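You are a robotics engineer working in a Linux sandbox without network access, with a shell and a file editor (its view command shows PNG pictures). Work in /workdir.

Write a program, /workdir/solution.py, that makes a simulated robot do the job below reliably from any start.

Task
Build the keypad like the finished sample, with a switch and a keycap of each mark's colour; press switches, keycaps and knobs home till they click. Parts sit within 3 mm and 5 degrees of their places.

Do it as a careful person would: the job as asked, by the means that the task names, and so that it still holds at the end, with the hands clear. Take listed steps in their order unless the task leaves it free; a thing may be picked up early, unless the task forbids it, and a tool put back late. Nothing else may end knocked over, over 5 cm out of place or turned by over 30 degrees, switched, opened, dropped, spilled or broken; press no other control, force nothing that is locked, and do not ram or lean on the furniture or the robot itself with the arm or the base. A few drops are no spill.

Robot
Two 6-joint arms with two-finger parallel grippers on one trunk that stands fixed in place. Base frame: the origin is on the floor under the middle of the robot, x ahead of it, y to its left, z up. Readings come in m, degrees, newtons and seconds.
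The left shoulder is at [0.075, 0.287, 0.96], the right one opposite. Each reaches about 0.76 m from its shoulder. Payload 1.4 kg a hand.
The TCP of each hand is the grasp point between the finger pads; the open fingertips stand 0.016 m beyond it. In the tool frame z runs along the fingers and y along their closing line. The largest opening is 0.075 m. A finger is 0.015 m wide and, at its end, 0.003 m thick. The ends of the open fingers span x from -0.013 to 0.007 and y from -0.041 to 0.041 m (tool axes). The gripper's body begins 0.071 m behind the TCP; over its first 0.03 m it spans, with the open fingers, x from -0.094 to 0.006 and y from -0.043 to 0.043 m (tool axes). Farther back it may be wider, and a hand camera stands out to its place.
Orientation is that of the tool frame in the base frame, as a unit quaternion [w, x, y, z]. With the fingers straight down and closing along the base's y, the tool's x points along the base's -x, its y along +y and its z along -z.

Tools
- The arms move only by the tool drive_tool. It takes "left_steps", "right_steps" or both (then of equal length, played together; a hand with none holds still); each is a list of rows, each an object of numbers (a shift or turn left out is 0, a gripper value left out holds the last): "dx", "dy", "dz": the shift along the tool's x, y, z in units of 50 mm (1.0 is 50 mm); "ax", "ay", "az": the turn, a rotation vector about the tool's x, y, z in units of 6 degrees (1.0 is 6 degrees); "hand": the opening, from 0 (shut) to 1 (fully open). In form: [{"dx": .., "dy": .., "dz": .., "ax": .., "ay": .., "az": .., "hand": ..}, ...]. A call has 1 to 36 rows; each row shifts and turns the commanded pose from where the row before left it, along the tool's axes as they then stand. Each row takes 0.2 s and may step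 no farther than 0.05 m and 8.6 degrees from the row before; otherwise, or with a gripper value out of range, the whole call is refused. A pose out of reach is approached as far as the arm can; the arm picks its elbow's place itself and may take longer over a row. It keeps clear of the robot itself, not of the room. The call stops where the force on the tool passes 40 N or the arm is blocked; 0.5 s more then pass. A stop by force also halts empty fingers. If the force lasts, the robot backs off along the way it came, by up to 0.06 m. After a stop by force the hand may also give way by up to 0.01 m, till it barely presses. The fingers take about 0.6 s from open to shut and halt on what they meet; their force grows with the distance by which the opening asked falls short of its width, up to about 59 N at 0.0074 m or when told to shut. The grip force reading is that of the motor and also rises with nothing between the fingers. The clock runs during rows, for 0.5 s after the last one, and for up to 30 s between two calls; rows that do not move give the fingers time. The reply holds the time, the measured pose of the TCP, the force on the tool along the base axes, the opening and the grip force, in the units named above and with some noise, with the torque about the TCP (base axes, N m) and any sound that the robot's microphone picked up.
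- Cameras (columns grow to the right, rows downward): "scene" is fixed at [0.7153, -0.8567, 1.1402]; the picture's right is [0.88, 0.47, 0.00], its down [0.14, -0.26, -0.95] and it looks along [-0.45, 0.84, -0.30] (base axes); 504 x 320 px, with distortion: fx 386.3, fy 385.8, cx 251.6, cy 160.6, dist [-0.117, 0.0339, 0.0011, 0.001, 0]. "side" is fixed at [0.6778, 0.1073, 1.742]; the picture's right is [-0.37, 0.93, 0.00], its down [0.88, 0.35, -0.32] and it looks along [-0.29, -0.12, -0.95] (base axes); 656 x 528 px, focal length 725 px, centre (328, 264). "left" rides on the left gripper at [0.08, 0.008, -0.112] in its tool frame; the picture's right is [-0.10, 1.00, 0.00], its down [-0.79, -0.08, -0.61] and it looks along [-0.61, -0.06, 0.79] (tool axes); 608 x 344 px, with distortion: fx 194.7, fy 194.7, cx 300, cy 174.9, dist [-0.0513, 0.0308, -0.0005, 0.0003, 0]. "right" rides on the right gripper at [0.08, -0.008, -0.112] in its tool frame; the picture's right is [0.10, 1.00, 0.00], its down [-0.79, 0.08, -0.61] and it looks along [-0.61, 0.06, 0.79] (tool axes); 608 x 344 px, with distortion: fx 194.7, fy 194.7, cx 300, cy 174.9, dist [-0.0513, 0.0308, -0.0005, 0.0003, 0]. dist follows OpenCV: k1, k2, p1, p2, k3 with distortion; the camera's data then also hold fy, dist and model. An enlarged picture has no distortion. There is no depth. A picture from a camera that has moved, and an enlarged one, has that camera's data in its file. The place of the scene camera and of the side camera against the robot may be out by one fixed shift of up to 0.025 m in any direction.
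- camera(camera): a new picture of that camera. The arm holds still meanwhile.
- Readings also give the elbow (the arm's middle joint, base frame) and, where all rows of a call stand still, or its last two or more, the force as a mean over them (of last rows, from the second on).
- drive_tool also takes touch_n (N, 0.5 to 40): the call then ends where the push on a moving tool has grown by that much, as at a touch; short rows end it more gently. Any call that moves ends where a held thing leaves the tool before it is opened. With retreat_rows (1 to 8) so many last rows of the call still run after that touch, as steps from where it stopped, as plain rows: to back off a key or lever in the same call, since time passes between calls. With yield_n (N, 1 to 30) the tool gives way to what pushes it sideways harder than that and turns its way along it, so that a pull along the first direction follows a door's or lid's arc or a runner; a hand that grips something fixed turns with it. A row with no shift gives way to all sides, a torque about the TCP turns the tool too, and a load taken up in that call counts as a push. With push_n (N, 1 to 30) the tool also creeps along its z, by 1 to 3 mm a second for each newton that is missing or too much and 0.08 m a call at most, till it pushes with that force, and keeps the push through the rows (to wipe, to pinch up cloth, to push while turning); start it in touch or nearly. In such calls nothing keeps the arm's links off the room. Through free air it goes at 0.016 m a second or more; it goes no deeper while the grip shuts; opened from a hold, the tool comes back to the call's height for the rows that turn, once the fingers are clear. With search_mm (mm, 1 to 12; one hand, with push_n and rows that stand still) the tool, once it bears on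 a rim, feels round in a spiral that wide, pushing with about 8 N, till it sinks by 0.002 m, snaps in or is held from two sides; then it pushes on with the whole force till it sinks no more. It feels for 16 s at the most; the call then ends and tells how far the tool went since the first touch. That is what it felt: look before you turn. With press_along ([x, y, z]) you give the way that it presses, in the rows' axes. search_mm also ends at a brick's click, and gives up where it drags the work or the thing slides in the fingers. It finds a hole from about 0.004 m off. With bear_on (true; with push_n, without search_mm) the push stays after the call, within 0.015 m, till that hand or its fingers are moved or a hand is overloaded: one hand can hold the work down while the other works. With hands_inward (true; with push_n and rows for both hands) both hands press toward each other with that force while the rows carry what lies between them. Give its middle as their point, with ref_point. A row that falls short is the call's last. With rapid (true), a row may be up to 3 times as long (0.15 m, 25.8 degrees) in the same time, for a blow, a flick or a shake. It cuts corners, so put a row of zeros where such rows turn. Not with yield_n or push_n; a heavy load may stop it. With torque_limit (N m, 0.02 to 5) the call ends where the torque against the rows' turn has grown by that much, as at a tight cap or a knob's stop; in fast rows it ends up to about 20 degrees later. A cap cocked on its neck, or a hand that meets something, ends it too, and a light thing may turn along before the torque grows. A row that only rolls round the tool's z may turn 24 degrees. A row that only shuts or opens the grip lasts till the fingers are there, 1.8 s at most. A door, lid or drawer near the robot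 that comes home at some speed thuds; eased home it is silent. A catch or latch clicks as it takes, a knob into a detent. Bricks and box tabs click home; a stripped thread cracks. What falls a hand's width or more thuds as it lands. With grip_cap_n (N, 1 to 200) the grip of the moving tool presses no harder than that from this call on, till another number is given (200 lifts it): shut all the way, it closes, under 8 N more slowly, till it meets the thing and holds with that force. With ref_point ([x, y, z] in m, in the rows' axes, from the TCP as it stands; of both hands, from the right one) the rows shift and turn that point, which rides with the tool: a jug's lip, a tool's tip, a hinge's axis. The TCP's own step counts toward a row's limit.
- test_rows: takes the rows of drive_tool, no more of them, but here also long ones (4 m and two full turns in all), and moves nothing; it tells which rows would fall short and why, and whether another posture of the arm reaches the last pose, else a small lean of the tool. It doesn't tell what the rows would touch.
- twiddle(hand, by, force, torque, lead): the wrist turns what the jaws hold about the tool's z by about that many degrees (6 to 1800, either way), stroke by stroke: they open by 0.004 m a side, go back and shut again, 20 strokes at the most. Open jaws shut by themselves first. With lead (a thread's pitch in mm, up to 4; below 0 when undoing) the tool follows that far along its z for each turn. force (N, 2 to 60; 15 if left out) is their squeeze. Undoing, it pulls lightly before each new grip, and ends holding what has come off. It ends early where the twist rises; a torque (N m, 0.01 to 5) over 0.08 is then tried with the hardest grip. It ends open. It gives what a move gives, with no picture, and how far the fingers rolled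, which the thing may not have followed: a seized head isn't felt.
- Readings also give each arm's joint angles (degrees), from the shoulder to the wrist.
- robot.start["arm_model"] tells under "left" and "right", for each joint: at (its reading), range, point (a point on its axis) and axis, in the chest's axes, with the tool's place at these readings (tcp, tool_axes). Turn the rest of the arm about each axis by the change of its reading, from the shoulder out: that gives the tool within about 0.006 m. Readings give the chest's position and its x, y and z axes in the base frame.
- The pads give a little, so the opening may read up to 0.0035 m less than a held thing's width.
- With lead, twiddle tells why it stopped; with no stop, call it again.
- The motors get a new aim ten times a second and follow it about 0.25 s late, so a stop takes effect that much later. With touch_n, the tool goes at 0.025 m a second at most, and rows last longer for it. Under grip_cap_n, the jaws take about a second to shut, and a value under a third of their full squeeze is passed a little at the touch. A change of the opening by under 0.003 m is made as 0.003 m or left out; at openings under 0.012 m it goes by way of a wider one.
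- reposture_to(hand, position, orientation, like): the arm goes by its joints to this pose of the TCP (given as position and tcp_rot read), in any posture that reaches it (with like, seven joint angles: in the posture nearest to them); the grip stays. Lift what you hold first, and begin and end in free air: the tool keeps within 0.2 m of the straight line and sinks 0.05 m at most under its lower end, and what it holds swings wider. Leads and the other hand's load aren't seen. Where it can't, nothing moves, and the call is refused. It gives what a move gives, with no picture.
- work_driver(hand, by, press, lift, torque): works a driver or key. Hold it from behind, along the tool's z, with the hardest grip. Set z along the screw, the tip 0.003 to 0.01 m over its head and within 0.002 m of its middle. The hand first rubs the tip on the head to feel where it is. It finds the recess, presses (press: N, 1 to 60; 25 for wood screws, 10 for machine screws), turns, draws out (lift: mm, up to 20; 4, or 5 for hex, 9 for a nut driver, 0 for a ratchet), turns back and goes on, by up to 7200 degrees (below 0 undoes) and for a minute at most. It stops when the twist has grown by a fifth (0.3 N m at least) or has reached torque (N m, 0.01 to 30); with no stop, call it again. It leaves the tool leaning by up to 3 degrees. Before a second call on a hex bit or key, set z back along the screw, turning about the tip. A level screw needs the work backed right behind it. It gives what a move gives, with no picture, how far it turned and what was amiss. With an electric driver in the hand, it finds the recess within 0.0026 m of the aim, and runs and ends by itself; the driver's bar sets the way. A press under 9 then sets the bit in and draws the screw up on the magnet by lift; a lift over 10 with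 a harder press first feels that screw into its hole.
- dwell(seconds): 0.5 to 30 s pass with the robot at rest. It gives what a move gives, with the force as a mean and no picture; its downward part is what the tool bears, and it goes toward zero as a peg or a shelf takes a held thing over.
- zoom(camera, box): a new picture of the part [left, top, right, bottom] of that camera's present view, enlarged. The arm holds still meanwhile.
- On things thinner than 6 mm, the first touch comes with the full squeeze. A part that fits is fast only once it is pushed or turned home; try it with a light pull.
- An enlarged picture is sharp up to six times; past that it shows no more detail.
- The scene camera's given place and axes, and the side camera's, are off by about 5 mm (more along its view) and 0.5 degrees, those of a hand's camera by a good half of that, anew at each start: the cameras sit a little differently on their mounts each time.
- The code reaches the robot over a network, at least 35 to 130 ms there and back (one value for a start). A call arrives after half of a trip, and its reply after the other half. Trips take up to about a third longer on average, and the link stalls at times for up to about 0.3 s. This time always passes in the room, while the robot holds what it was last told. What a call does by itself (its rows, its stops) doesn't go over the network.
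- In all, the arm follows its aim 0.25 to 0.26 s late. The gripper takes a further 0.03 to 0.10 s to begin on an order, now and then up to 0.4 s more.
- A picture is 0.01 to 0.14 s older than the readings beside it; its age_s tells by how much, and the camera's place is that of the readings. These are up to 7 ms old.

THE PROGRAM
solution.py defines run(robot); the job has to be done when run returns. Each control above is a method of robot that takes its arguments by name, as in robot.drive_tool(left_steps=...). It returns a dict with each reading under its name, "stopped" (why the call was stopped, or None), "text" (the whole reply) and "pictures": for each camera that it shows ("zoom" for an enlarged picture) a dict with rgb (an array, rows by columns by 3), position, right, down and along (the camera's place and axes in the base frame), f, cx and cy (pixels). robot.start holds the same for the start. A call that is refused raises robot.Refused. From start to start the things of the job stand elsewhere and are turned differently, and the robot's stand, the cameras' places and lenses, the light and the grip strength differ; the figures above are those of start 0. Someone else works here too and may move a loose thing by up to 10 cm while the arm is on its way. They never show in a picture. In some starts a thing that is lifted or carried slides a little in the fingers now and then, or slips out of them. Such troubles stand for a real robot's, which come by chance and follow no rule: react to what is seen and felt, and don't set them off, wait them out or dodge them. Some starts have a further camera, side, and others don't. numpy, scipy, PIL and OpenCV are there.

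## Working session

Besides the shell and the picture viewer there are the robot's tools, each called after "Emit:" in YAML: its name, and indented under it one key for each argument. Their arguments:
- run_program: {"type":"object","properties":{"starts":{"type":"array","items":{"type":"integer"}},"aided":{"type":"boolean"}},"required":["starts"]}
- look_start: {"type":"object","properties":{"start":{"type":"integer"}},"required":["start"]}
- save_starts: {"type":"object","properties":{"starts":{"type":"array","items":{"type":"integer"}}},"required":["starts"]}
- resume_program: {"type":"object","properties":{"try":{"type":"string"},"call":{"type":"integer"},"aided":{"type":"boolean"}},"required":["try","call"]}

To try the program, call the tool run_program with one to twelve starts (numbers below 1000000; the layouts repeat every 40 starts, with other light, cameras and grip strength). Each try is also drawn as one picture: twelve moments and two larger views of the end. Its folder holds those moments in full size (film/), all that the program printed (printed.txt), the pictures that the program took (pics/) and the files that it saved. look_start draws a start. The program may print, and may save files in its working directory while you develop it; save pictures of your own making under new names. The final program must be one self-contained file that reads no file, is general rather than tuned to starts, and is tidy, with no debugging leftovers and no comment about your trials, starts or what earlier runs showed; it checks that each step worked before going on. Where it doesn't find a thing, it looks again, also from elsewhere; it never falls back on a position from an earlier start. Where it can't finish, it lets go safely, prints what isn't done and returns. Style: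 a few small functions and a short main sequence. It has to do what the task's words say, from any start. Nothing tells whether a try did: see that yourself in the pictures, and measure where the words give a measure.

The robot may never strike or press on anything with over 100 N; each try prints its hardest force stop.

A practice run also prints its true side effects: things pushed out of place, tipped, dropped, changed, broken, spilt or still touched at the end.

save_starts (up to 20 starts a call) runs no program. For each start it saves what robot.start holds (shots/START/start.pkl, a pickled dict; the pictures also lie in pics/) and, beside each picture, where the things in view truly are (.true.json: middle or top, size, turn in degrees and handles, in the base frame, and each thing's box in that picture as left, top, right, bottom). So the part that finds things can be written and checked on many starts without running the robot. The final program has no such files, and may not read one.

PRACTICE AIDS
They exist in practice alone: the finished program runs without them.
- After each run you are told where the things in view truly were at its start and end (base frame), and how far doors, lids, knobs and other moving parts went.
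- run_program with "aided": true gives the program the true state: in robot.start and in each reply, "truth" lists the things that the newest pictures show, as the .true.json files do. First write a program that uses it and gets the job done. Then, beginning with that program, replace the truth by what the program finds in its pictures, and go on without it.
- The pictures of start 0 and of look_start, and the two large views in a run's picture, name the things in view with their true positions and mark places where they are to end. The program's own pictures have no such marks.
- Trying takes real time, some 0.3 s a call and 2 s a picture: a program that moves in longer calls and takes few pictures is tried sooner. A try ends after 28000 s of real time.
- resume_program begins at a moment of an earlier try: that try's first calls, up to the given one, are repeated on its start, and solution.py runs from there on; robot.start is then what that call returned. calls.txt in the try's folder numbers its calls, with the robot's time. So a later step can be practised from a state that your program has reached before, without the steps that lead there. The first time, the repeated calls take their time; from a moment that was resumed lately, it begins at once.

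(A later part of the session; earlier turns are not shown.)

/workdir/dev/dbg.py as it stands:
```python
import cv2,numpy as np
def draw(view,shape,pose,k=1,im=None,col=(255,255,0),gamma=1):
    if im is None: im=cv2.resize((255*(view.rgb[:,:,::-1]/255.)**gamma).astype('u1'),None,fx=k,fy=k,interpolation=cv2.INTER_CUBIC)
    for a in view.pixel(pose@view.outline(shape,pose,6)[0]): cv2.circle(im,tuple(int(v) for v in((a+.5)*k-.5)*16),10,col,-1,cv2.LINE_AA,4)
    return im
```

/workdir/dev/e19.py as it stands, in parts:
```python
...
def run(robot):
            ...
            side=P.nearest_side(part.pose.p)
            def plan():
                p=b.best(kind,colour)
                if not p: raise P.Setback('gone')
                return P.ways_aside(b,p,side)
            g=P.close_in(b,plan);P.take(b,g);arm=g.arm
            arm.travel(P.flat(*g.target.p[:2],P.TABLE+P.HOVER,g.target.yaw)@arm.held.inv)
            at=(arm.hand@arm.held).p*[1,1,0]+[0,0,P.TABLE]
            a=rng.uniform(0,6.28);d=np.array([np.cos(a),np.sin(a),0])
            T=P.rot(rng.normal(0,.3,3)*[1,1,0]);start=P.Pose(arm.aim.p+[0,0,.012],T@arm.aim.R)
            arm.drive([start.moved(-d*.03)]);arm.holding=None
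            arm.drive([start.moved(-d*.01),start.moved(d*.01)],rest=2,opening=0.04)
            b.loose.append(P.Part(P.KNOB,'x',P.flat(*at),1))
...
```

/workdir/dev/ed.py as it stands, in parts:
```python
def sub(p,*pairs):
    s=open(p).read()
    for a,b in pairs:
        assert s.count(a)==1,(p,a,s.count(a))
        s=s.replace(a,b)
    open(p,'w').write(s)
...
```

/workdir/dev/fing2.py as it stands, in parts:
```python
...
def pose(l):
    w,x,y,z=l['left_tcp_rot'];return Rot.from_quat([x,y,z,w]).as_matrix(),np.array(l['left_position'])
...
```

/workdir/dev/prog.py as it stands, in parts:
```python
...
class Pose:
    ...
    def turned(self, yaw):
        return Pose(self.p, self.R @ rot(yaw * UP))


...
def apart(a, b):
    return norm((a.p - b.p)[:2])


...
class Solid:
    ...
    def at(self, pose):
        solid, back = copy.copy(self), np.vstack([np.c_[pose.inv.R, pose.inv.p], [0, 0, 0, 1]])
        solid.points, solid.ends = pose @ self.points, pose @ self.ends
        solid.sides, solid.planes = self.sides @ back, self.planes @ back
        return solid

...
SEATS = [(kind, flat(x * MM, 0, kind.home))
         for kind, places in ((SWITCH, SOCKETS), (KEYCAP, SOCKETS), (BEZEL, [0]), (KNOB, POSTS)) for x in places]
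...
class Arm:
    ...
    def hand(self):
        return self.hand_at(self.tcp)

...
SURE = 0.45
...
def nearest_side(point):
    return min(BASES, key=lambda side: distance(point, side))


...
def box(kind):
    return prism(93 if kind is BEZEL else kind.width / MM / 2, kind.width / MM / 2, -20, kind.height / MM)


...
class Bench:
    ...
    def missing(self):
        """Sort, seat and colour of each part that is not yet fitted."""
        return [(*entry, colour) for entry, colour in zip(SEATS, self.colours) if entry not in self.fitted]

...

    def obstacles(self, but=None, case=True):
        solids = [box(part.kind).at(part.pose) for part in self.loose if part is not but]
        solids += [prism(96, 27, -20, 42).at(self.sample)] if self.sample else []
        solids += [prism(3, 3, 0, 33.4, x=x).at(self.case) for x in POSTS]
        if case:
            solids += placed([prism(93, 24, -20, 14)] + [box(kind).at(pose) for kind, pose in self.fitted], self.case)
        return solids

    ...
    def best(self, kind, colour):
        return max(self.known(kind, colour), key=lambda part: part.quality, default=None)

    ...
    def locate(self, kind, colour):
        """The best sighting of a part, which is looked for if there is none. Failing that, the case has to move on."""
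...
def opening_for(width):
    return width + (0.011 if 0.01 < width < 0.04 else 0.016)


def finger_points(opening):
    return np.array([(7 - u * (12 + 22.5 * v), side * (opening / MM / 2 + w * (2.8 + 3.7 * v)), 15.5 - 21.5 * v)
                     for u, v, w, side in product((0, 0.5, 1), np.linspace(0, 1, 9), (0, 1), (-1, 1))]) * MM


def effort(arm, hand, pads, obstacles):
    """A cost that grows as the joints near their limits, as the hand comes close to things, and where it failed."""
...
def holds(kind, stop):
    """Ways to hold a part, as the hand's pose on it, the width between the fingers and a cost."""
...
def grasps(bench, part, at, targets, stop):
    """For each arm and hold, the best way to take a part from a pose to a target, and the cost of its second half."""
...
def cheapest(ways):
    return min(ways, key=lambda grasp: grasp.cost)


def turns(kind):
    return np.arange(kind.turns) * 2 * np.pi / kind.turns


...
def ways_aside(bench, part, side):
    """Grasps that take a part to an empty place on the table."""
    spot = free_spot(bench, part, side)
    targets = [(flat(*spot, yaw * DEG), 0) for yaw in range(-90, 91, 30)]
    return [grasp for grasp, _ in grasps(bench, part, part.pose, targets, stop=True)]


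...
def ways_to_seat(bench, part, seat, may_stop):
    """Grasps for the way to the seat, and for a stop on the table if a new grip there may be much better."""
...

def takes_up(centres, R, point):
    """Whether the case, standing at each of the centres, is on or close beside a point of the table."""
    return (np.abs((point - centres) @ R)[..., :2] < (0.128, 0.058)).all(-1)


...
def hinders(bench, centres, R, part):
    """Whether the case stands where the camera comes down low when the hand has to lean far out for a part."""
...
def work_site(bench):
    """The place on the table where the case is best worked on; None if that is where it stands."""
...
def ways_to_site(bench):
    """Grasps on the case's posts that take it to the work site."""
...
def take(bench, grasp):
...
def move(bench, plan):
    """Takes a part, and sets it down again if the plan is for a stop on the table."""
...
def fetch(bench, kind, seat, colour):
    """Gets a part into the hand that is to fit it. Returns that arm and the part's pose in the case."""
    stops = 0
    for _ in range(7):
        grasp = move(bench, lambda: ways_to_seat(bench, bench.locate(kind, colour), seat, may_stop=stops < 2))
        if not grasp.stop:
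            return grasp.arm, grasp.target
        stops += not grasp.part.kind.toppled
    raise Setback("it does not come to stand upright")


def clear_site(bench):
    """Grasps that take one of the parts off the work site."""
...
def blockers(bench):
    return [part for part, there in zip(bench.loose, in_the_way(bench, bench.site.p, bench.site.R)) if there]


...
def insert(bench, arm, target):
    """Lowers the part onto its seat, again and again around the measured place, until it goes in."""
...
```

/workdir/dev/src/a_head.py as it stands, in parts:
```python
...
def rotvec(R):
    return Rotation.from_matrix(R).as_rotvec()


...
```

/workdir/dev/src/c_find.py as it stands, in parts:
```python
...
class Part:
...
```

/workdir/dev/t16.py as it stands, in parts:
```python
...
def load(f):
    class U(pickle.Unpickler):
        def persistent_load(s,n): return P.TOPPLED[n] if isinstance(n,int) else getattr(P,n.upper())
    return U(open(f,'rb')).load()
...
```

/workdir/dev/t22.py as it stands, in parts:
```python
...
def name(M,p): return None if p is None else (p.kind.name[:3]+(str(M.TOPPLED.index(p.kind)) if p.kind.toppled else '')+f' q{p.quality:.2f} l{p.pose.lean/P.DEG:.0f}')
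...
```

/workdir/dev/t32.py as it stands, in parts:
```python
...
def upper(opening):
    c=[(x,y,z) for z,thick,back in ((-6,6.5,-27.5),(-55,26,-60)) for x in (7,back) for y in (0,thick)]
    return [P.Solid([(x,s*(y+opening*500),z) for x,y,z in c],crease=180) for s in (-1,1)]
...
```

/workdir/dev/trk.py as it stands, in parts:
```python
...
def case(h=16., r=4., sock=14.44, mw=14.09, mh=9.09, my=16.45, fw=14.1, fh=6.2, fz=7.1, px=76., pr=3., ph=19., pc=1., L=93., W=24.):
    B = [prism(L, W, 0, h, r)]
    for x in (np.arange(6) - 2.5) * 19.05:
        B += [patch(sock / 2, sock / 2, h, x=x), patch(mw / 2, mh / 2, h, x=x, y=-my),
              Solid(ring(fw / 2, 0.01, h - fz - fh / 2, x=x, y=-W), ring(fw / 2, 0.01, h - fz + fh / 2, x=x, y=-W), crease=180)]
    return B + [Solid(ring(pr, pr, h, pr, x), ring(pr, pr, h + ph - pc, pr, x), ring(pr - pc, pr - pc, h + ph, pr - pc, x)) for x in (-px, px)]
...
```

```bash
cd /workdir/dev; cat > sim1.py <<'EOF'
"""Plans whole jobs offline from the surveyed state, and lists the costly grasps."""
import sys,glob,os,re,pickle,importlib,numpy as np,time
P=importlib.import_module(sys.argv[1]);sys.modules['prog']=P
np.set_printoptions(precision=0,suppress=True)
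def restore(f):
    class U(pickle.Unpickler):
        def persistent_load(s,n): return P.TOPPLED[n] if isinstance(n,int) else getattr(P,n.upper())
    b,k=U(open(f,'rb')).load()
    for a,v in dict(barred=[],berth=None,handled=None,upset=set(),vain_searches=0).items(): b.__dict__.setdefault(a,v)
    for a in b.arms.values():
        if isinstance(a.skew,P.Pose): a.skew=P.rotvec(a.skew.R)
        a.balked=[]
    return b,k
def layouts():
    o={}
    for d in sorted(glob.glob('/workdir/runs/0[2-9]*')):
        fs=sorted(glob.glob(d+'/st/*.pkl'),key=lambda f:int(os.path.basename(f)[:-4]))
        if fs and int(os.path.basename(fs[0])[:-4])<120: o[int(d.split('start')[1])%40]=fs[0]
    return o
def do(b,g,out,tag):
    b.loose=[p for p in b.loose if p is not g.part]
    pick=P.effort(g.arm,g.pose@g.hand,P.finger_points(P.opening_for(g.width)),b.obstacles())
    if pick>8 or g.width>g.part.kind.width*1.1: out.append(f'{tag}{g.part.colour[:3]}-{g.part.kind.name[:3]} pick {pick:.0f} t{np.degrees(np.arccos(-g.hand.R[2,2])):.0f}{"D" if g.width>g.part.kind.width*1.1 else ""} at{g.part.pose.p[:2]*1000}')
    if g.stop: b.loose.append(P.Part(g.part.kind,g.part.colour,g.target,1.0))
def near(b,out):
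    for _ in range(10):
        b.site=P.work_site(b)
        if not b.site: break
        if P.blockers(b): do(b,P.cheapest(P.clear_site(b)),out,'clear ');out[0]+=1
        else:
            g=P.cheapest(P.ways_to_site(b));b.case=b.site;out[1]+=1
            if g.cost>15: out.append(f'carry {g.cost:.0f}')
    b.site=None;b.berth=b.case
def job(b):
    out=[0,0];near(b,out)
    for kind,seat,colour in b.missing():
        if hasattr(P,'hinders') and not b.has(P.BEZEL) and P.hinders(b,b.case.p,b.case.R,b.best(kind,colour)): near(b,out)
        for stops in range(3):
            part=b.best(kind,colour)
            if not part: break
            g=P.cheapest(P.ways_to_seat(b,part,seat,stops<2));do(b,g,out,'');out[0]+=g.stop
            if not g.stop:
                c=P.effort(g.arm,b.case@g.target@g.hand,P.NO_PADS,[])
                if c>8: out.append(f'place {colour[:3]}-{kind.name[:3]} {c:.0f}')
                break
        b.fitted.append((kind,seat))
    return out
if __name__=='__main__':
    L=layouts();print(sorted(L))
    for k in sorted(L):
        if len(sys.argv)>2 and k%2!=int(sys.argv[2]): continue
        try: b,_=restore(L[k])
        except Exception as e: print(k,'??',e);continue
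        t=time.time();o=job(b);print(k,f'case{b.case.p[:2]*1000} {np.degrees(b.case.yaw):.0f}',*o,f'{time.time()-t:.0f}s',sep=' | ',flush=True)
EOF
export OMP_NUM_THREADS=1 OPENBLAS_NUM_THREADS=1; (timeout 570 python3 sim1.py prog_047 > s_old.txt 2>&1 &) ; timeout 570 python3 sim1.py prog > s_new.txt 2>&1; cat s_old.txt; echo; cat s_new.txt
```

```text
[0, 2, 3, 4, 5, 6, 7, 8, 9, 11, 12, 13, 14, 15, 16, 17, 18, 19, 20, 21, 22, 23, 24, 25, 26, 27, 28, 29, 30, 32, 33, 34, 35, 36, 37, 38, 39]
0 | case[470. 200.] -73 | 11 | 1 | 17s
2 | case[430. 290.] 94 | 9 | 1 | 17s
3 | case[ 460. -170.] -101 | 7 | 1 | 11s
4 | case[ 502. -194.] 91 | 5 | 0 | 6s
5 | case[ 510. -200.] -95 | 7 | 1 | 12s
6 | case[430.  10.] -103 | 5 | 1 | 13s
7 | case[415. 177.] -92 | 7 | 0 | 11s
8 | case[378. 335.] -94 | 2 | 0 | 4s
9 | case[450. 200.] -45 | 2 | 1 | 6s
11 | case[450. 310.] -91 | 10 | 1 | 14s
12 | case[430. 280.] -89 | 9 | 1 | gre-key pick 5 t40D at[585. -83.] | 17s
13 | case[ 480. -190.] -92 | 6 | 1 | 11s
14 | case[470. 112.] -92 | 7 | 0 | 17s
15 | case[ 429. -223.] -82 | 4 | 0 | 8s
16 | case[470.  21.] -90 | 5 | 0 | 15s
17 | case[509. 141.] -95 | 5 | 0 | 7s
18 | case[ 490. -160.] -86 | 7 | 1 | 14s
19 | case[490. 140.] -109 | 4 | 1 | 8s
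20 | case[423. 225.] -89 | 8 | 0 | blu-swi pick 0 t40D at[640.  72.] | ora-key pick 14 t44 at[417.  56.] | 10s
21 | case[460. -70.] -72 | 5 | 1 | 11s
22 | case[ 454. -243.] -173 | 5 | 0 | 11s
23 | case[480. 280.] 90 | 9 | 1 | 15s

[0, 2, 3, 4, 5, 6, 7, 8, 9, 11, 12, 13, 14, 15, 16, 17, 18, 19, 20, 21, 22, 23, 24, 25, 26, 27, 28, 29, 30, 32, 33, 34, 35, 36, 37, 38, 39]
0 | case[ 500. -180.] -133 | 10 | 1 | 16s
2 | case[430. 290.] 94 | 9 | 1 | 15s
3 | case[ 460. -170.] -101 | 7 | 1 | 11s
4 | case[ 502. -194.] 91 | 5 | 0 | 6s
5 | case[ 510. -200.] -95 | 7 | 1 | 11s
6 | case[430.  10.] -103 | 5 | 1 | 13s
7 | case[415. 177.] -92 | 7 | 0 | 12s
8 | case[378. 335.] -94 | 2 | 0 | 7s
9 | case[450. 200.] -45 | 2 | 1 | 6s
11 | case[450. 310.] -91 | 10 | 1 | 15s
12 | case[430. 280.] -89 | 9 | 1 | gre-key pick 17 t28 at[585. -83.] | 16s
13 | case[ 480. -190.] -92 | 6 | 1 | 10s
14 | case[470. 100.] -92 | 9 | 1 | 18s
15 | case[ 429. -223.] -82 | 4 | 0 | 7s
16 | case[470.  21.] -90 | 5 | 0 | 11s
17 | case[509. 141.] -95 | 5 | 0 | 9s
18 | case[ 490. -160.] -86 | 7 | 1 | 11s
19 | case[490. 140.] -109 | 4 | 1 | 11s
20 | case[423. 225.] -89 | 8 | 0 | blu-swi pick 13 t44 at[640.  72.] | ora-key pick 14 t44 at[417.  56.] | 14s
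21 | case[460. -70.] -72 | 5 | 1 | 11s
22 | case[ 454. -243.] -173 | 5 | 0 | 9s
23 | case[430. 280.] 90 | 11 | 1 | 17s
24 | case[410. 290.] -87 | 8 | 1 | ora-key pick 8 t32 at[412. -34.] | 17s
Traceback (most recent call last):
  File "/workdir/dev/sim1.py", line 54, in <module>
    t=time.time();o=job(b);print(k,f'case{b.case.p[:2]*1000} {np.degrees(b.case.yaw):.0f}',*o,f'{time.time()-t:.0f}s',sep=' | ',flush=True)
                    ~~~^^^
  File "/workdir/dev/sim1.py", line 35, in job
    out=[0,0];near(b,out)
              ~~~~^^^^^^^
  File "/workdir/dev/sim1.py", line 29, in near
    if P.blockers(b): do(b,P.cheapest(P.clear_site(b)),out,'clear ');out[0]+=1
                                      ~~~~~~~~~~~~^^^
  File "/workdir/dev/prog.py", line 1447, in clear_site
    nearest = min(parts, key=lambda part: norm((part.pose.p - bench.lost_at)[:2]))
  File "/workdir/dev/prog.py", line 1447, in <lambda>
    nearest = min(parts, key=lambda part: norm((part.pose.p - bench.lost_at)[:2]))
                                                ~~~~~~~~~~~~^~~~~~~~~~~~~~~
ValueError: operands could not be broadcast together with shapes (3,) (2,) 
```

```bash
cd /workdir/dev; sed -i "s/    for a in b.arms.values():/    b.lost_at=np.r_[b.lost_at[:2],.75]\n    for a in b.arms.values():/; s/if len(sys.argv)>2 and k%2!=int(sys.argv\[2\]): continue/if len(sys.argv)>2 and not eval(sys.argv[2]): continue/" sim1.py; export OMP_NUM_THREADS=1 OPENBLAS_NUM_THREADS=1; python3 sim1.py prog_047 'k>23' > s_old.txt 2>&1 & python3 sim1.py prog 'k>23' > s_new.txt 2>&1; wait; tail -n +2 s_old.txt; echo; tail -n +2 s_new.txt
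```

```text
24 | case[410. 290.] -87 | 8 | 1 | ora-key pick 8 t32 at[412. -34.] | 13s
25 | case[400. 340.] 82 | 7 | 1 | 12s
26 | case[468. -29.] -91 | 5 | 0 | 7s
27 | case[493. 188.] -168 | 1 | 0 | 4s
28 | case[430.  30.] -87 | 2 | 1 | 8s
29 | case[496.  75.] -91 | 6 | 0 | 8s
30 | case[369.  97.] -89 | 1 | 0 | bra-kno pick 44 t0 at[430. 302.] | 6s
32 | case[418.  14.] -91 | 0 | 0 | 3s
33 | case[410. 280.] -88 | 9 | 1 | ora-swi pick 15 t44 at[626. 124.] | 14s
34 | case[484.  74.] -90 | 2 | 0 | 6s
35 | case[ 509. -164.] -102 | 3 | 0 | 5s
36 | case[468.  43.] 83 | 1 | 0 | 4s
37 | case[420. 190.] -90 | 11 | 1 | 16s
38 | case[457. -87.] -83 | 3 | 0 | 6s
39 | case[413. 255.] -89 | 6 | 0 | 9s

24 | case[410. 290.] -87 | 8 | 1 | ora-key pick 8 t32 at[412. -34.] | 15s
25 | case[400. 340.] 82 | 7 | 1 | 12s
26 | case[468. -29.] -91 | 5 | 0 | 8s
27 | case[493. 188.] -168 | 1 | 0 | 4s
28 | case[430.  30.] -87 | 2 | 1 | 8s
29 | case[496.  75.] -91 | 6 | 0 | 9s
30 | case[369.  97.] -89 | 1 | 0 | bra-kno pick 44 t0 at[430. 302.] | 5s
32 | case[418.  14.] -91 | 0 | 0 | 3s
33 | case[410. 280.] -88 | 9 | 1 | ora-swi pick 15 t44 at[626. 124.] | 14s
34 | case[484.  74.] -90 | 2 | 0 | 6s
35 | case[ 509. -164.] -102 | 3 | 0 | 5s
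36 | case[468.  43.] 83 | 1 | 0 | 4s
37 | case[420. 190.] -90 | 11 | 1 | 17s
38 | case[457. -87.] -83 | 3 | 0 | 6s
39 | case[413. 255.] -89 | 6 | 0 | 10s
```

```bash
cd /workdir/dev; python3 - <<'EOF'
from ed import *
sub('src/e_bench.py',('''    def obstacles(self, but=None, case=True):
        solids = [box(part.kind).at(part.pose) for part in self.loose if part is not but]
''','''    def obstacles(self, *but, case=True):
        solids = [box(part.kind).at(part.pose) for part in self.loose if part not in but]
'''))
sub('src/f_plan.py',('''def takes_up(centres''','''def least_effort(bench, part, *gone):
    """What it costs at the least to take a part from the table, once some others are gone."""
    around = bench.obstacles(part, *gone)
    ways = product(bench.arms.values(), holds(part.kind, stop=True), turns(part.kind))
    return min(effort(arm, part.pose.turned(turn) @ hand, finger_points(opening_for(width)), around) + cost
               for arm, (hand, width, cost), turn in ways)


def ways_to_free(bench, part):
    """Grasps that take away a neighbour which makes a part hard to take; none if no such one is easier to take."""
    now = least_effort(bench, part)
    costs = {other: least_effort(bench, part, other) + least_effort(bench, other) for other in bench.loose
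             if now > 8 and other is not part and other.quality > SURE and not other.kind.large
             and apart(other.pose, part.pose) < 0.2}
    neighbour = min(costs, key=costs.get, default=None)
    return ways_aside(bench, neighbour, nearest_side(bench.case.p)) if neighbour and costs[neighbour] < now - 4 else []


def takes_up(centres'''))
sub('src/g_job.py',('''    stops = 0
    for _ in range(7):
        grasp = move(bench, lambda: ways_to_seat(bench, bench.locate(kind, colour), seat, may_stop=stops < 2))
        if not grasp.stop:
            return grasp.arm, grasp.target
        stops += not grasp.part.kind.toppled
''','''    def plan():
        part = bench.locate(kind, colour)
        return moves < 2 and ways_to_free(bench, part) or ways_to_seat(bench, part, seat, may_stop=stops < 2)

    stops = 0
    for moves in range(8):
        grasp = move(bench, plan)
        if not grasp.stop:
            return grasp.arm, grasp.target
        stops += grasp.part.kind is kind and grasp.part.colour == colour
'''))
sub('sim1.py',('''        for stops in range(3):
            part=b.best(kind,colour)
            if not part: break
            g=P.cheapest(P.ways_to_seat(b,part,seat,stops<2));do(b,g,out,'');out[0]+=g.stop
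''','''        stops=0
        for moves in range(6):
            part=b.best(kind,colour)
            if not part: break
            fr=hasattr(P,'ways_to_free') and moves<2 and P.ways_to_free(b,part)
            g=P.cheapest(fr or P.ways_to_seat(b,part,seat,stops<2));do(b,g,out,'');out[0]+=g.stop;stops+=not fr
            if fr: out.append(f'FREE {colour[:3]}-{kind.name[:3]} of {g.part.label} {g.part.pose.p[:2]*1000}->{g.target.p[:2]*1000}')
'''))
EOF
sh mk.sh; python3 lint.py; awk 'length>120{print FNR}' prog.py; export OMP_NUM_THREADS=1 OPENBLAS_NUM_THREADS=1; python3 sim1.py prog 'k%2==0' > s_old.txt 2>&1 & python3 sim1.py prog 'k%2' > s_new.txt 2>&1; wait; cat s_old.txt s_new.txt | grep -v '^\[' | sort -n
```

```text
once: ['__matmul__', 'run']
long insert 32
scan_slabs {'hues'}
attrs never read set()
0 | case[ 500. -180.] -133 | 10 | 1 | 23s
2 | case[430. 290.] 94 | 9 | 1 | 20s
3 | case[ 460. -170.] -101 | 7 | 1 | 16s
4 | case[ 502. -194.] 91 | 5 | 0 | 11s
5 | case[ 510. -200.] -95 | 7 | 1 | 15s
6 | case[430.  10.] -103 | 5 | 1 | 17s
7 | case[415. 177.] -92 | 7 | 0 | 16s
8 | case[378. 335.] -94 | 2 | 0 | 8s
9 | case[450. 200.] -45 | 2 | 1 | 10s
11 | case[450. 310.] -91 | 10 | 1 | 20s
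12 | case[430. 280.] -89 | 9 | 1 | gre-key pick 17 t28 at[585. -83.] | 24s
13 | case[ 480. -190.] -92 | 6 | 1 | 16s
14 | case[470. 100.] -92 | 9 | 1 | 21s
15 | case[ 429. -223.] -82 | 4 | 0 | 11s
16 | case[470.  21.] -90 | 5 | 0 | 15s
17 | case[509. 141.] -95 | 5 | 0 | 12s
18 | case[ 490. -160.] -86 | 7 | 1 | 16s
19 | case[490. 140.] -109 | 4 | 1 | 15s
20 | case[423. 225.] -89 | 8 | 0 | blu-swi pick 13 t44 at[640.  72.] | ora-key pick 14 t44 at[417.  56.] | 17s
21 | case[460. -70.] -72 | 5 | 1 | 13s
22 | case[ 454. -243.] -173 | 5 | 0 | 13s
23 | case[430. 280.] 90 | 11 | 1 | 22s
24 | case[410. 290.] -87 | 8 | 1 | ora-key pick 8 t32 at[412. -34.] | 21s
25 | case[400. 340.] 82 | 7 | 1 | 16s
26 | case[468. -29.] -91 | 5 | 0 | 12s
27 | case[493. 188.] -168 | 1 | 0 | 7s
28 | case[430.  30.] -87 | 2 | 1 | 13s
29 | case[496.  75.] -91 | 6 | 0 | 13s
30 | case[369.  97.] -89 | 1 | 0 | bra-kno pick 44 t0 at[430. 302.] | 10s
32 | case[418.  14.] -91 | 0 | 0 | 7s
33 | case[410. 280.] -88 | 9 | 1 | ora-swi pick 15 t44 at[626. 124.] | 20s
34 | case[484.  74.] -90 | 2 | 0 | 9s
35 | case[ 509. -164.] -102 | 3 | 0 | 9s
36 | case[468.  43.] 83 | 1 | 0 | 7s
37 | case[420. 190.] -90 | 11 | 1 | 22s
38 | case[457. -87.] -83 | 3 | 0 | 9s
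39 | case[413. 255.] -89 | 6 | 0 | 14s
```

```bash
cd /workdir/dev; cat > sim2.py <<'EOF'
import sys;sys.argv=['x','prog']
import sim1 as S,numpy as np;P=S.P
L=S.layouts();d0=S.do
def do(b,g,out,tag):
    n=len(out);loose=list(b.loose);d0(b,g,out,tag)
    if len(out)>n:
        after=b.loose;b.loose=loose;pads=P.finger_points(P.opening_for(g.width));h=g.pose@g.hand
        e0=P.effort(g.arm,h,pads,[]);print(out[-1],g.arm.side,'stop',g.stop,'yaw',round(np.degrees(g.pose.yaw)),'bare',round(e0,1),'least',round(P.least_effort(b,g.part),1),'case',b.case.p*1000,'sample',b.sample.p*1000,round(np.degrees(b.sample.yaw)))
        for o in loose:
            if o is not g.part and P.apart(o.pose,g.part.pose)<.2:
                print('    ',o.label,o.pose.p*1000,round(o.quality,2),'crowd',round(P.effort(g.arm,h,pads,[P.box(o.kind).at(o.pose)])-e0,1),'without',round(P.least_effort(b,g.part,o),1),'own',round(P.least_effort(b,o),1))
        b.loose=after
S.do=do
for k in (12,20,33):
    b,_=S.restore(L[k]);print(k,L[k]);S.job(b)
EOF
python3 sim2.py
```

```text
12 /workdir/runs/044_start7012/st/38.pkl
gre-key pick 17 t28 at[585. -83.] right stop True yaw 9 bare 0.1 least 18.0 case [430. 280. 752.] sample [525. 312. 755.] -89
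     ('keycap', 'yellow') [413. -71. 758.] 0.67 crowd 0.0 without 18.0 own 0.0
     ('keycap', 'orange') [448. -21. 756.] 0.62 crowd 0.0 without 18.0 own 0.1
     ('keycap', 'blue') [493. -68. 754.] 0.57 crowd 0.0 without 18.0 own 0.0
     ('keycap', 'red') [ 560. -149.  753.] 0.5 crowd 0.0 without 18.0 own 0.6
     ('keycap', 'purple') [566. -17. 750.] 0.48 crowd 0.0 without 18.0 own 1.5
     ('knob', 'brass') [563. -61. 757.] 0.39 crowd 16.7 without 1.2 own 1.2
20 /workdir/runs/036_start2020/st/99.pkl
blu-swi pick 13 t44 at[640.  72.] left stop True yaw 25 bare 13.1 least 18.0 case [423. 225. 755.] sample [582. 260. 760.] 89
     ('switch', 'yellow') [514.  82. 758.] 0.67 crowd 0.0 without 18.0 own 0.2
     ('switch', 'orange') [513. 190. 750.] 1.0 crowd 0.0 without 18.0 own 0.0
ora-key pick 14 t44 at[417.  56.] right stop True yaw 27 bare 0.0 least 18.6 case [423. 225. 755.] sample [582. 260. 760.] 89
     ('bezel', 'white') [447.  15. 753.] 0.7 crowd 13.7 without 0.0 own 0.0
     ('knob', 'brass') [390.   1. 755.] 0.64 crowd 0.0 without 18.6 own 0.0
33 /workdir/runs/039_start4033/st/38.pkl
ora-swi pick 15 t44 at[626. 124.] left stop True yaw 14 bare 0.0 least 17.8 case [410. 280. 752.] sample [577. 302. 752.] -93
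     ('bezel', 'white') [455.  71. 746.] 0.7 crowd 0.0 without 17.8 own 0.0
     ('keycap', 'blue') [608. -35. 750.] 0.53 crowd 0.0 without 17.8 own 4.9
     ('keycap', 'purple') [616.  67. 750.] 0.59 crowd 0.0 without 17.8 own 2.4
     ('keycap', 'orange') [617. 112. 747.] 0.25 crowd 14.9 without 2.5 own 22.3
```

```bash
cd /workdir; cat > solution.py <<'EOF'
import sys; sys.path.insert(0,'/workdir/dev')
import wrap, prog as P
def run(robot):
    pics={}
    for side in ("left","right"):
        pics.update(robot.camera(camera=side)["pictures"])
    start={**robot.dwell(seconds=0.5),"pictures":pics}
    B=P.Bench
    def make(r):
        r.start=start;b=B(r);b.fitted=list(P.SEATS[:8]);b.arms['left'].clicks=8;return b
    P.Bench=make
    wrap.ONLY=lambda kind,colour: kind is P.KEYCAP and colour in ("blue",)
    wrap.run(robot)
EOF
```

```text
(no output)
```

Emit:
resume_program:
  try: "048_start9012"
  call: 477

```text
start 9012: the program crashed; ended at 940 s after 41 calls; force stops 0; side effects: none; picture: runs/051_start9012/film.png
truly, at the start (base frame, m): keypad case middle [0.52, 0.07, 0.768], turned -90.0 degrees; keypad bezel middle [0.405, 0.07, 0.754], turned -90.0 degrees; green key switch middle [0.455, 0.076, 0.758], turned -64.0 degrees; green keycap middle [0.594, -0.094, 0.755], turned -81.0 degrees; red key switch middle [0.42, 0.402, 0.758], turned -45.0 degrees; red keycap middle [0.569, -0.165, 0.755], turned -166.0 degrees; blue key switch middle [0.458, 0.026, 0.758], turned 21.0 degrees; blue keycap middle [0.499, -0.077, 0.755], turned 17.0 degrees; yellow key switch middle [0.394, 0.266, 0.758], turned -176.0 degrees; yellow keycap middle [0.417, -0.079, 0.755], turned 64.0 degrees; purple key switch middle [0.45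, 0.273, 0.758], turned -144.0 degrees; purple keycap middle [0.573, -0.024, 0.755], turned -126.0 degrees; orange key switch middle [0.397, 0.204, 0.758], turned -49.0 degrees; orange keycap middle [0.453, -0.027, 0.755], turned -1.0 degrees; brass knob middle [0.545, -0.075, 0.758], turned -105.0 degrees; brass knob middle [0.413, -0.211, 0.758], turned -152.0 degrees
truly, at the end (base frame, m): keypad case middle [0.474, 0.108, 0.768], turned -92.0 degrees; keypad bezel middle [0.405, 0.07, 0.754], turned -90.0 degrees; green keycap middle [0.475, 0.155, 0.777], turned 179.0 degrees; red keycap middle [0.474, 0.136, 0.777], turned 89.0 degrees; blue key switch middle [0.474, 0.117, 0.769], turned 178.0 degrees; blue keycap middle [0.442, -0.064, 0.755], turned -55.0 degrees; yellow key switch middle [0.473, 0.098, 0.769], turned 87.0 degrees; yellow keycap middle [0.416, -0.079, 0.755], turned 63.0 degrees; purple key switch middle [0.473, 0.079, 0.769], turned 178.0 degrees; purple keycap middle [0.573, -0.024, 0.755], turned -126.0 degrees; orange key switch middle [0.472, 0.06, 0.769], turned -93.0 degrees; orange keycap middle [0.42, -0.121, 0.755], turned -60.0 degrees; brass knob middle [0.545, -0.075, 0.758], turned -105.0 degrees; brass knob middle [0.413, -0.211, 0.758], turned -152.0 degrees; finished sample keypad middle [0.518, 0.31, 0.772], turned -90.0 degrees
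truly, parts that move: parts scale tare button slides from 0 (shut) to 2 (open) mm: -0 at the start, -0 to -0 on the way, -0 at the end
Traceback (most recent call last):
  File "solution.py", line 13, in run
    wrap.run(robot)
    ~~~~~~~~^^^^^^^
  File "/workdir/dev/wrap.py", line 135, in run
    try: P.run(robot)
         ~~~~~^^^^^^^
  File "/workdir/dev/prog.py", line 1731, in run
    build_layer(bench, layer)
    ~~~~~~~~~~~^^^^^^^^^^^^^^
  File "/workdir/dev/prog.py", line 1704, in build_layer
    build(bench, kind, seat, colour)
    ~~~~~^^^^^^^^^^^^^^^^^^^^^^^^^^^
  File "/workdir/dev/wrap.py", line 133, in <lambda>
    b=P.build;P.build=lambda bench,kind,seat,colour:b(bench,kind,seat,colour) if ONLY(kind,colour) else True;P.supported=lambda *a:True
                                                    ~^^^^^^^^^^^^^^^^^^^^^^^^
  File "/workdir/dev/wrap.py", line 127, in build
    RESUME or snapshot(bench,k);return b0(bench,kind,seat,colour)
              ~~~~~~~~^^^^^^^^^
  File "/workdir/dev/wrap.py", line 114, in snapshot
    os.makedirs('st',exist_ok=True);Pk(open(f'st/{r.n}.pkl','wb')).dump((b,k));log(f'#### step {k} call {r.n}')
                                    ~~~~~~~~~~~~~~~~~~~~~~~~~~~~~~~~~~~^^^^^^^
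_pickle.PicklingError: Can't pickle <class 'prog.Bench'>: it's not the same object as prog.Bench
```

```bash
cd /workdir; sed -i 's/r.start=start;b=B(r);/P.Bench=B;r.start=start;b=B(r);/' solution.py
```

```text
(no output)
```

Emit:
resume_program:
  try: "048_start9012"
  call: 477

```text
start 9012: the program ran to its end; ended at 1243 s after 174 calls; force stops 0; side effects: none; picture: runs/052_start9012/film.png
truly, at the start (base frame, m): keypad case middle [0.52, 0.07, 0.768], turned -90.0 degrees; keypad bezel middle [0.405, 0.07, 0.754], turned -90.0 degrees; green key switch middle [0.455, 0.076, 0.758], turned -64.0 degrees; green keycap middle [0.594, -0.094, 0.755], turned -81.0 degrees; red key switch middle [0.42, 0.402, 0.758], turned -45.0 degrees; red keycap middle [0.569, -0.165, 0.755], turned -166.0 degrees; blue key switch middle [0.458, 0.026, 0.758], turned 21.0 degrees; blue keycap middle [0.499, -0.077, 0.755], turned 17.0 degrees; yellow key switch middle [0.394, 0.266, 0.758], turned -176.0 degrees; yellow keycap middle [0.417, -0.079, 0.755], turned 64.0 degrees; purple key switch middle [0.45, 0.273, 0.758], turned -144.0 degrees; purple keycap middle [0.573, -0.024, 0.755], turned -126.0 degrees; orange key switch middle [0.397, 0.204, 0.758], turned -49.0 degrees; orange keycap middle [0.453, -0.027, 0.755], turned -1.0 degrees; brass knob middle [0.545, -0.075, 0.758], turned -105.0 degrees; brass knob middle [0.413, -0.211, 0.758], turned -152.0 degrees
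truly, at the end (base frame, m): keypad case middle [0.474, 0.108, 0.768], turned -92.0 degrees; keypad bezel middle [0.405, 0.07, 0.754], turned -90.0 degrees; green keycap middle [0.475, 0.155, 0.777], turned 179.0 degrees; red keycap middle [0.474, 0.136, 0.777], turned 89.0 degrees; blue key switch middle [0.474, 0.117, 0.769], turned 178.0 degrees; blue keycap middle [0.474, 0.117, 0.777], turned -91.0 degrees; yellow key switch middle [0.473, 0.098, 0.769], turned 87.0 degrees; yellow keycap middle [0.416, -0.079, 0.755], turned 63.0 degrees; purple key switch middle [0.473, 0.079, 0.769], turned 178.0 degrees; purple keycap middle [0.573, -0.024, 0.755], turned -126.0 degrees; orange key switch middle [0.472, 0.06, 0.769], turned -93.0 degrees; orange keycap middle [0.42, -0.121, 0.755], turned -60.0 degrees; brass knob middle [0.545, -0.075, 0.758], turned -105.0 degrees; brass knob middle [0.413, -0.211, 0.758], turned -152.0 degrees; finished sample keypad middle [0.518, 0.31, 0.772], turned -90.0 degrees
truly, parts that move: parts scale tare button slides from 0 (shut) to 2 (open) mm: -0 at the start, -0 to -0 on the way, -0 at the end
{'calls': 114, 'relay': 5, 'setbacks': {'blue keycap: it is not where it was seen': 1, 'Not done: yellow keycap': 1, 'Not done: purple keycap': 1, 'Not done: orange keycap': 1, 'Not done: white bezel': 1, 'Not done: brass knob': 2}} real 176
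```

```bash
cd /workdir; sed -n '/^####/,$p' runs/052_*/log.txt | cut -c1-210 | head -70
```

```text
#### step 8 call 38
site None case <[473.1 106.5 754. ] [ -0.6   0.4 -90.4]> t=938.9
== blue keycap t=938.9 real 45
  scan v007 8 []
  scan v008 8 []
  scan v009 8 []
  plan w18 blue keycap left cost 11.6  tilt 32 from <[439.8 -68.8 757.4] [  0.2  -0.9 -53.3]> q0.46 to <[430. -40. 750.] [  0.   0. -90.]> STOP-OVER
   take v010 q0.50 tip [-3.3  1.1 14.4] lean 2.7
!! blue keycap: it is not where it was seen
== blue keycap t=982.8 real 63
  scan v011 8 [(('keycap', 'blue'), 5, <[438.2 -49.2 761.4] [-0.1 -0.5 34.6]>, np.float64(0.73))]
  scan v012 8 [(('keycap', 'blue'), 5, <[432.7 -44.6 759.7] [ 0.1  0.  36.3]>, 0.99)]
  scan v013 8 [(('keycap', 'blue'), 5, <[440.4 -66.5 754.8] [-0.1  0.7 36.4]>, 0.96)]
  scan v014 8 [(('keycap', 'blue'), 5, <[435.8 -53.3 751.2] [ 0.   0.1 36.2]>, 0.99)]
  plan w18 blue keycap right cost 10.7 TOPPLED5 tilt 28 from <[435.8 -53.3 751.2] [ -0.1   0.1 -53.8]> q0.99 to <[470.  -70.  756.9] [  0. -72.   0.]> STOP-OVER
   take v015 q0.79 tip [-8.2  5.3 28.6] lean 0.4
   take v016 q0.80 tip [-7.3  1.2  9.2] lean 0.5
  gripped 16.8 lag [-3.3 -3.1 -4.9]
  scan v017 8 [(('keycap', 'blue'), 4, <[480.  -67.6 759.8] [0.1 0.9 1.9]>, np.float64(0.94))]
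  scan v018 7 [(('keycap', 'blue'), 4, <[482.4 -63.7 758.4] [0.2 0.9 2.8]>, 0.8)]
  plan w18 blue keycap right cost 4.1 TOPPLED4 tilt 8 from <[482.4 -63.7 758.4] [0.2 0.9 2.8]> q0.80 to <[470.  -70.  754.6] [  0. -52.   0.]> STOP-OVER
   take v019 q0.85 tip [ 0.  -3.4 21.8] lean 1.1
   take v020 q0.73 tip [ 0.7 -4.1  3.9] lean 1.2
  gripped 8.6 lag [-4.2 -3.6 -5.4]
  scan v021 7 [(('keycap', 'blue'), False, <[482.4 -64.8 758.4] [ 1.4 -0.3 12.5]>, 0.83)]
  plan w18 blue keycap right cost 5.3  tilt 0 from <[482.4 -64.8 758.4] [  0.8  -1.4 102.5]> q0.83 to <[460. -30. 750.] [  0.   0. -60.]> STOP-OVER
   take v022 q0.89 tip [-3.7  0.2 21.6] lean 0.7
   take v023 q0.73 tip [-5.  -0.1  3.7] lean 0.3
   take v024 q0.70 tip [-4.9 -0.4  2.6] lean 0.4
  gripped 16.0 lag [-3.3 -5.6 -6.9]
  scan v025 7 [(('keycap', 'blue'), False, <[463.4 -45.7 754.3] [-0.2  0.  30.7]>, np.float64(0.79))]
  scan v026 7 [(('keycap', 'blue'), False, <[462.7 -26.6 757.1] [ 0.6 -0.7 29.7]>, np.float64(0.78))]
  scan v027 8 [(('keycap', 'blue'), False, <[463.9 -46.1 754.2] [-0.1 -0.1 31.1]>, np.float64(0.72))]
  plan w18 blue keycap left cost 6.5  tilt 40 from <[463.9 -46.1 754.2] [-0.1 -0.1 31.1]> q0.72 to <[430. -40. 750.] [  0.   0. -30.]> STOP-OVER
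   take v028 q0.85 tip [ 0.4  1.5 20.9] lean 0.8
   take v029 q0.84 tip [-0.9 -0.2  4.7] lean 0.7
   take v030 q0.84 tip [-1.1  2.1  1.1] lean 0.6
   take v031 q0.84 tip [-0.8 -0.1  2.7] lean 0.7
  gripped 16.4 lag [-1.2  1.5 -4.4]
  scan v032 8 [(('keycap', 'blue'), False, <[434.7 -44.7 754.6] [ 0.5 -0.5 60.2]>, np.float64(0.71))]
  scan v033 8 [(('keycap', 'blue'), False, <[433.4 -46.9 754.1] [-1.1 -1.  60.3]>, np.float64(0.76))]
  plan w18 blue keycap left cost 1.2  tilt 12 from <[433.4 -46.9 754.1] [ -0.1  -1.4 -29.7]> q0.76 to <[-9.5  0.  20.4] [0. 0. 0.]> 
   take v034 q0.95 tip [-4.2  2.4 17.7] lean 1.1
   take v035 q0.91 tip [-4.2 -0.8  3.7] lean 1.0
   take v036 q0.91 tip [-6.2 -0.5  2. ] lean 1.1
   take v037 q0.92 tip [-4.6  0.7  1.8] lean 1.1
   take v038 q0.93 tip [-5.3 -0.9  3.9] lean 1.2
   take v039 q0.90 tip [-4.3 -0.6  3.6] lean 1.1
  gripped 16.4 lag [-1.7  0.5 -3.7]
   SLID <[0.9 0.  1.8] [ 0.2 -0.2 -0. ]>
   see v040 W case q0.81 lean 1.0 agree 4 held q0.47/0.90/0.68/0.79/0.67/0.61/0.74/0.41/0.59/0.46/0.48 d[0. 0. 0.] rel <[-15.8  -2.5  33. ] [ 0.6  1.2 -1.5]> rim 4.2
   see v041  case q0.51 lean 0.9 agree 5 held q0.84/0.87/0.87/0.54/0.56/0.45 d[-0.2 -0.1  0.2] rel <[-2.5  1.6 17. ] [ 1.2 -0.2 -0.4]> rim 4.2
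   see v042  case q0.49 lean 0.9 agree 4 held q0.85/0.87/0.87/0.51/0.55/0.46 d[-0.2 -0.1  0.2] rel <[ 0.5  0.8 10. ] [ 0.1 -0.1  0.1]> rim 4.2
   see v043  case q0.44 lean 0.8 agree 4 held q0.84/0.86/0.86/0.54/0.53/0.43 d[ 0.1 -0.1 -0. ] rel <[ 0.2 -0.4  1.4] [-0.2 -0.   0.2]> rim 4.2
  heard snap
   press 9
   see v044  case q0.42 lean 0.9 agree 5
  inspect v045 True q0.92
!! Not done: yellow keycap
!! Not done: purple keycap
!! Not done: orange keycap
!! Not done: white bezel
!! Not done: brass knob
!! Not done: brass knob
END {'calls': 114, 'relay': 5, 'setbacks': {'blue keycap: it is not where it was seen': 1, 'Not done: yellow keycap': 1, 'Not done: purple keycap': 1, 'Not done: orange keycap': 1, 'Not done: white bezel': 1, '
```

```bash
cd /workdir; cp dev/prog.py dev/prog_053.py; rm -rf dev/src_053; cp -r dev/src dev/src_053; printf "import sys; sys.path.insert(0,'/workdir/dev')\nimport wrap\nrun=wrap.run\n" > /workdir/solution.py
```

```text
(no output)
```

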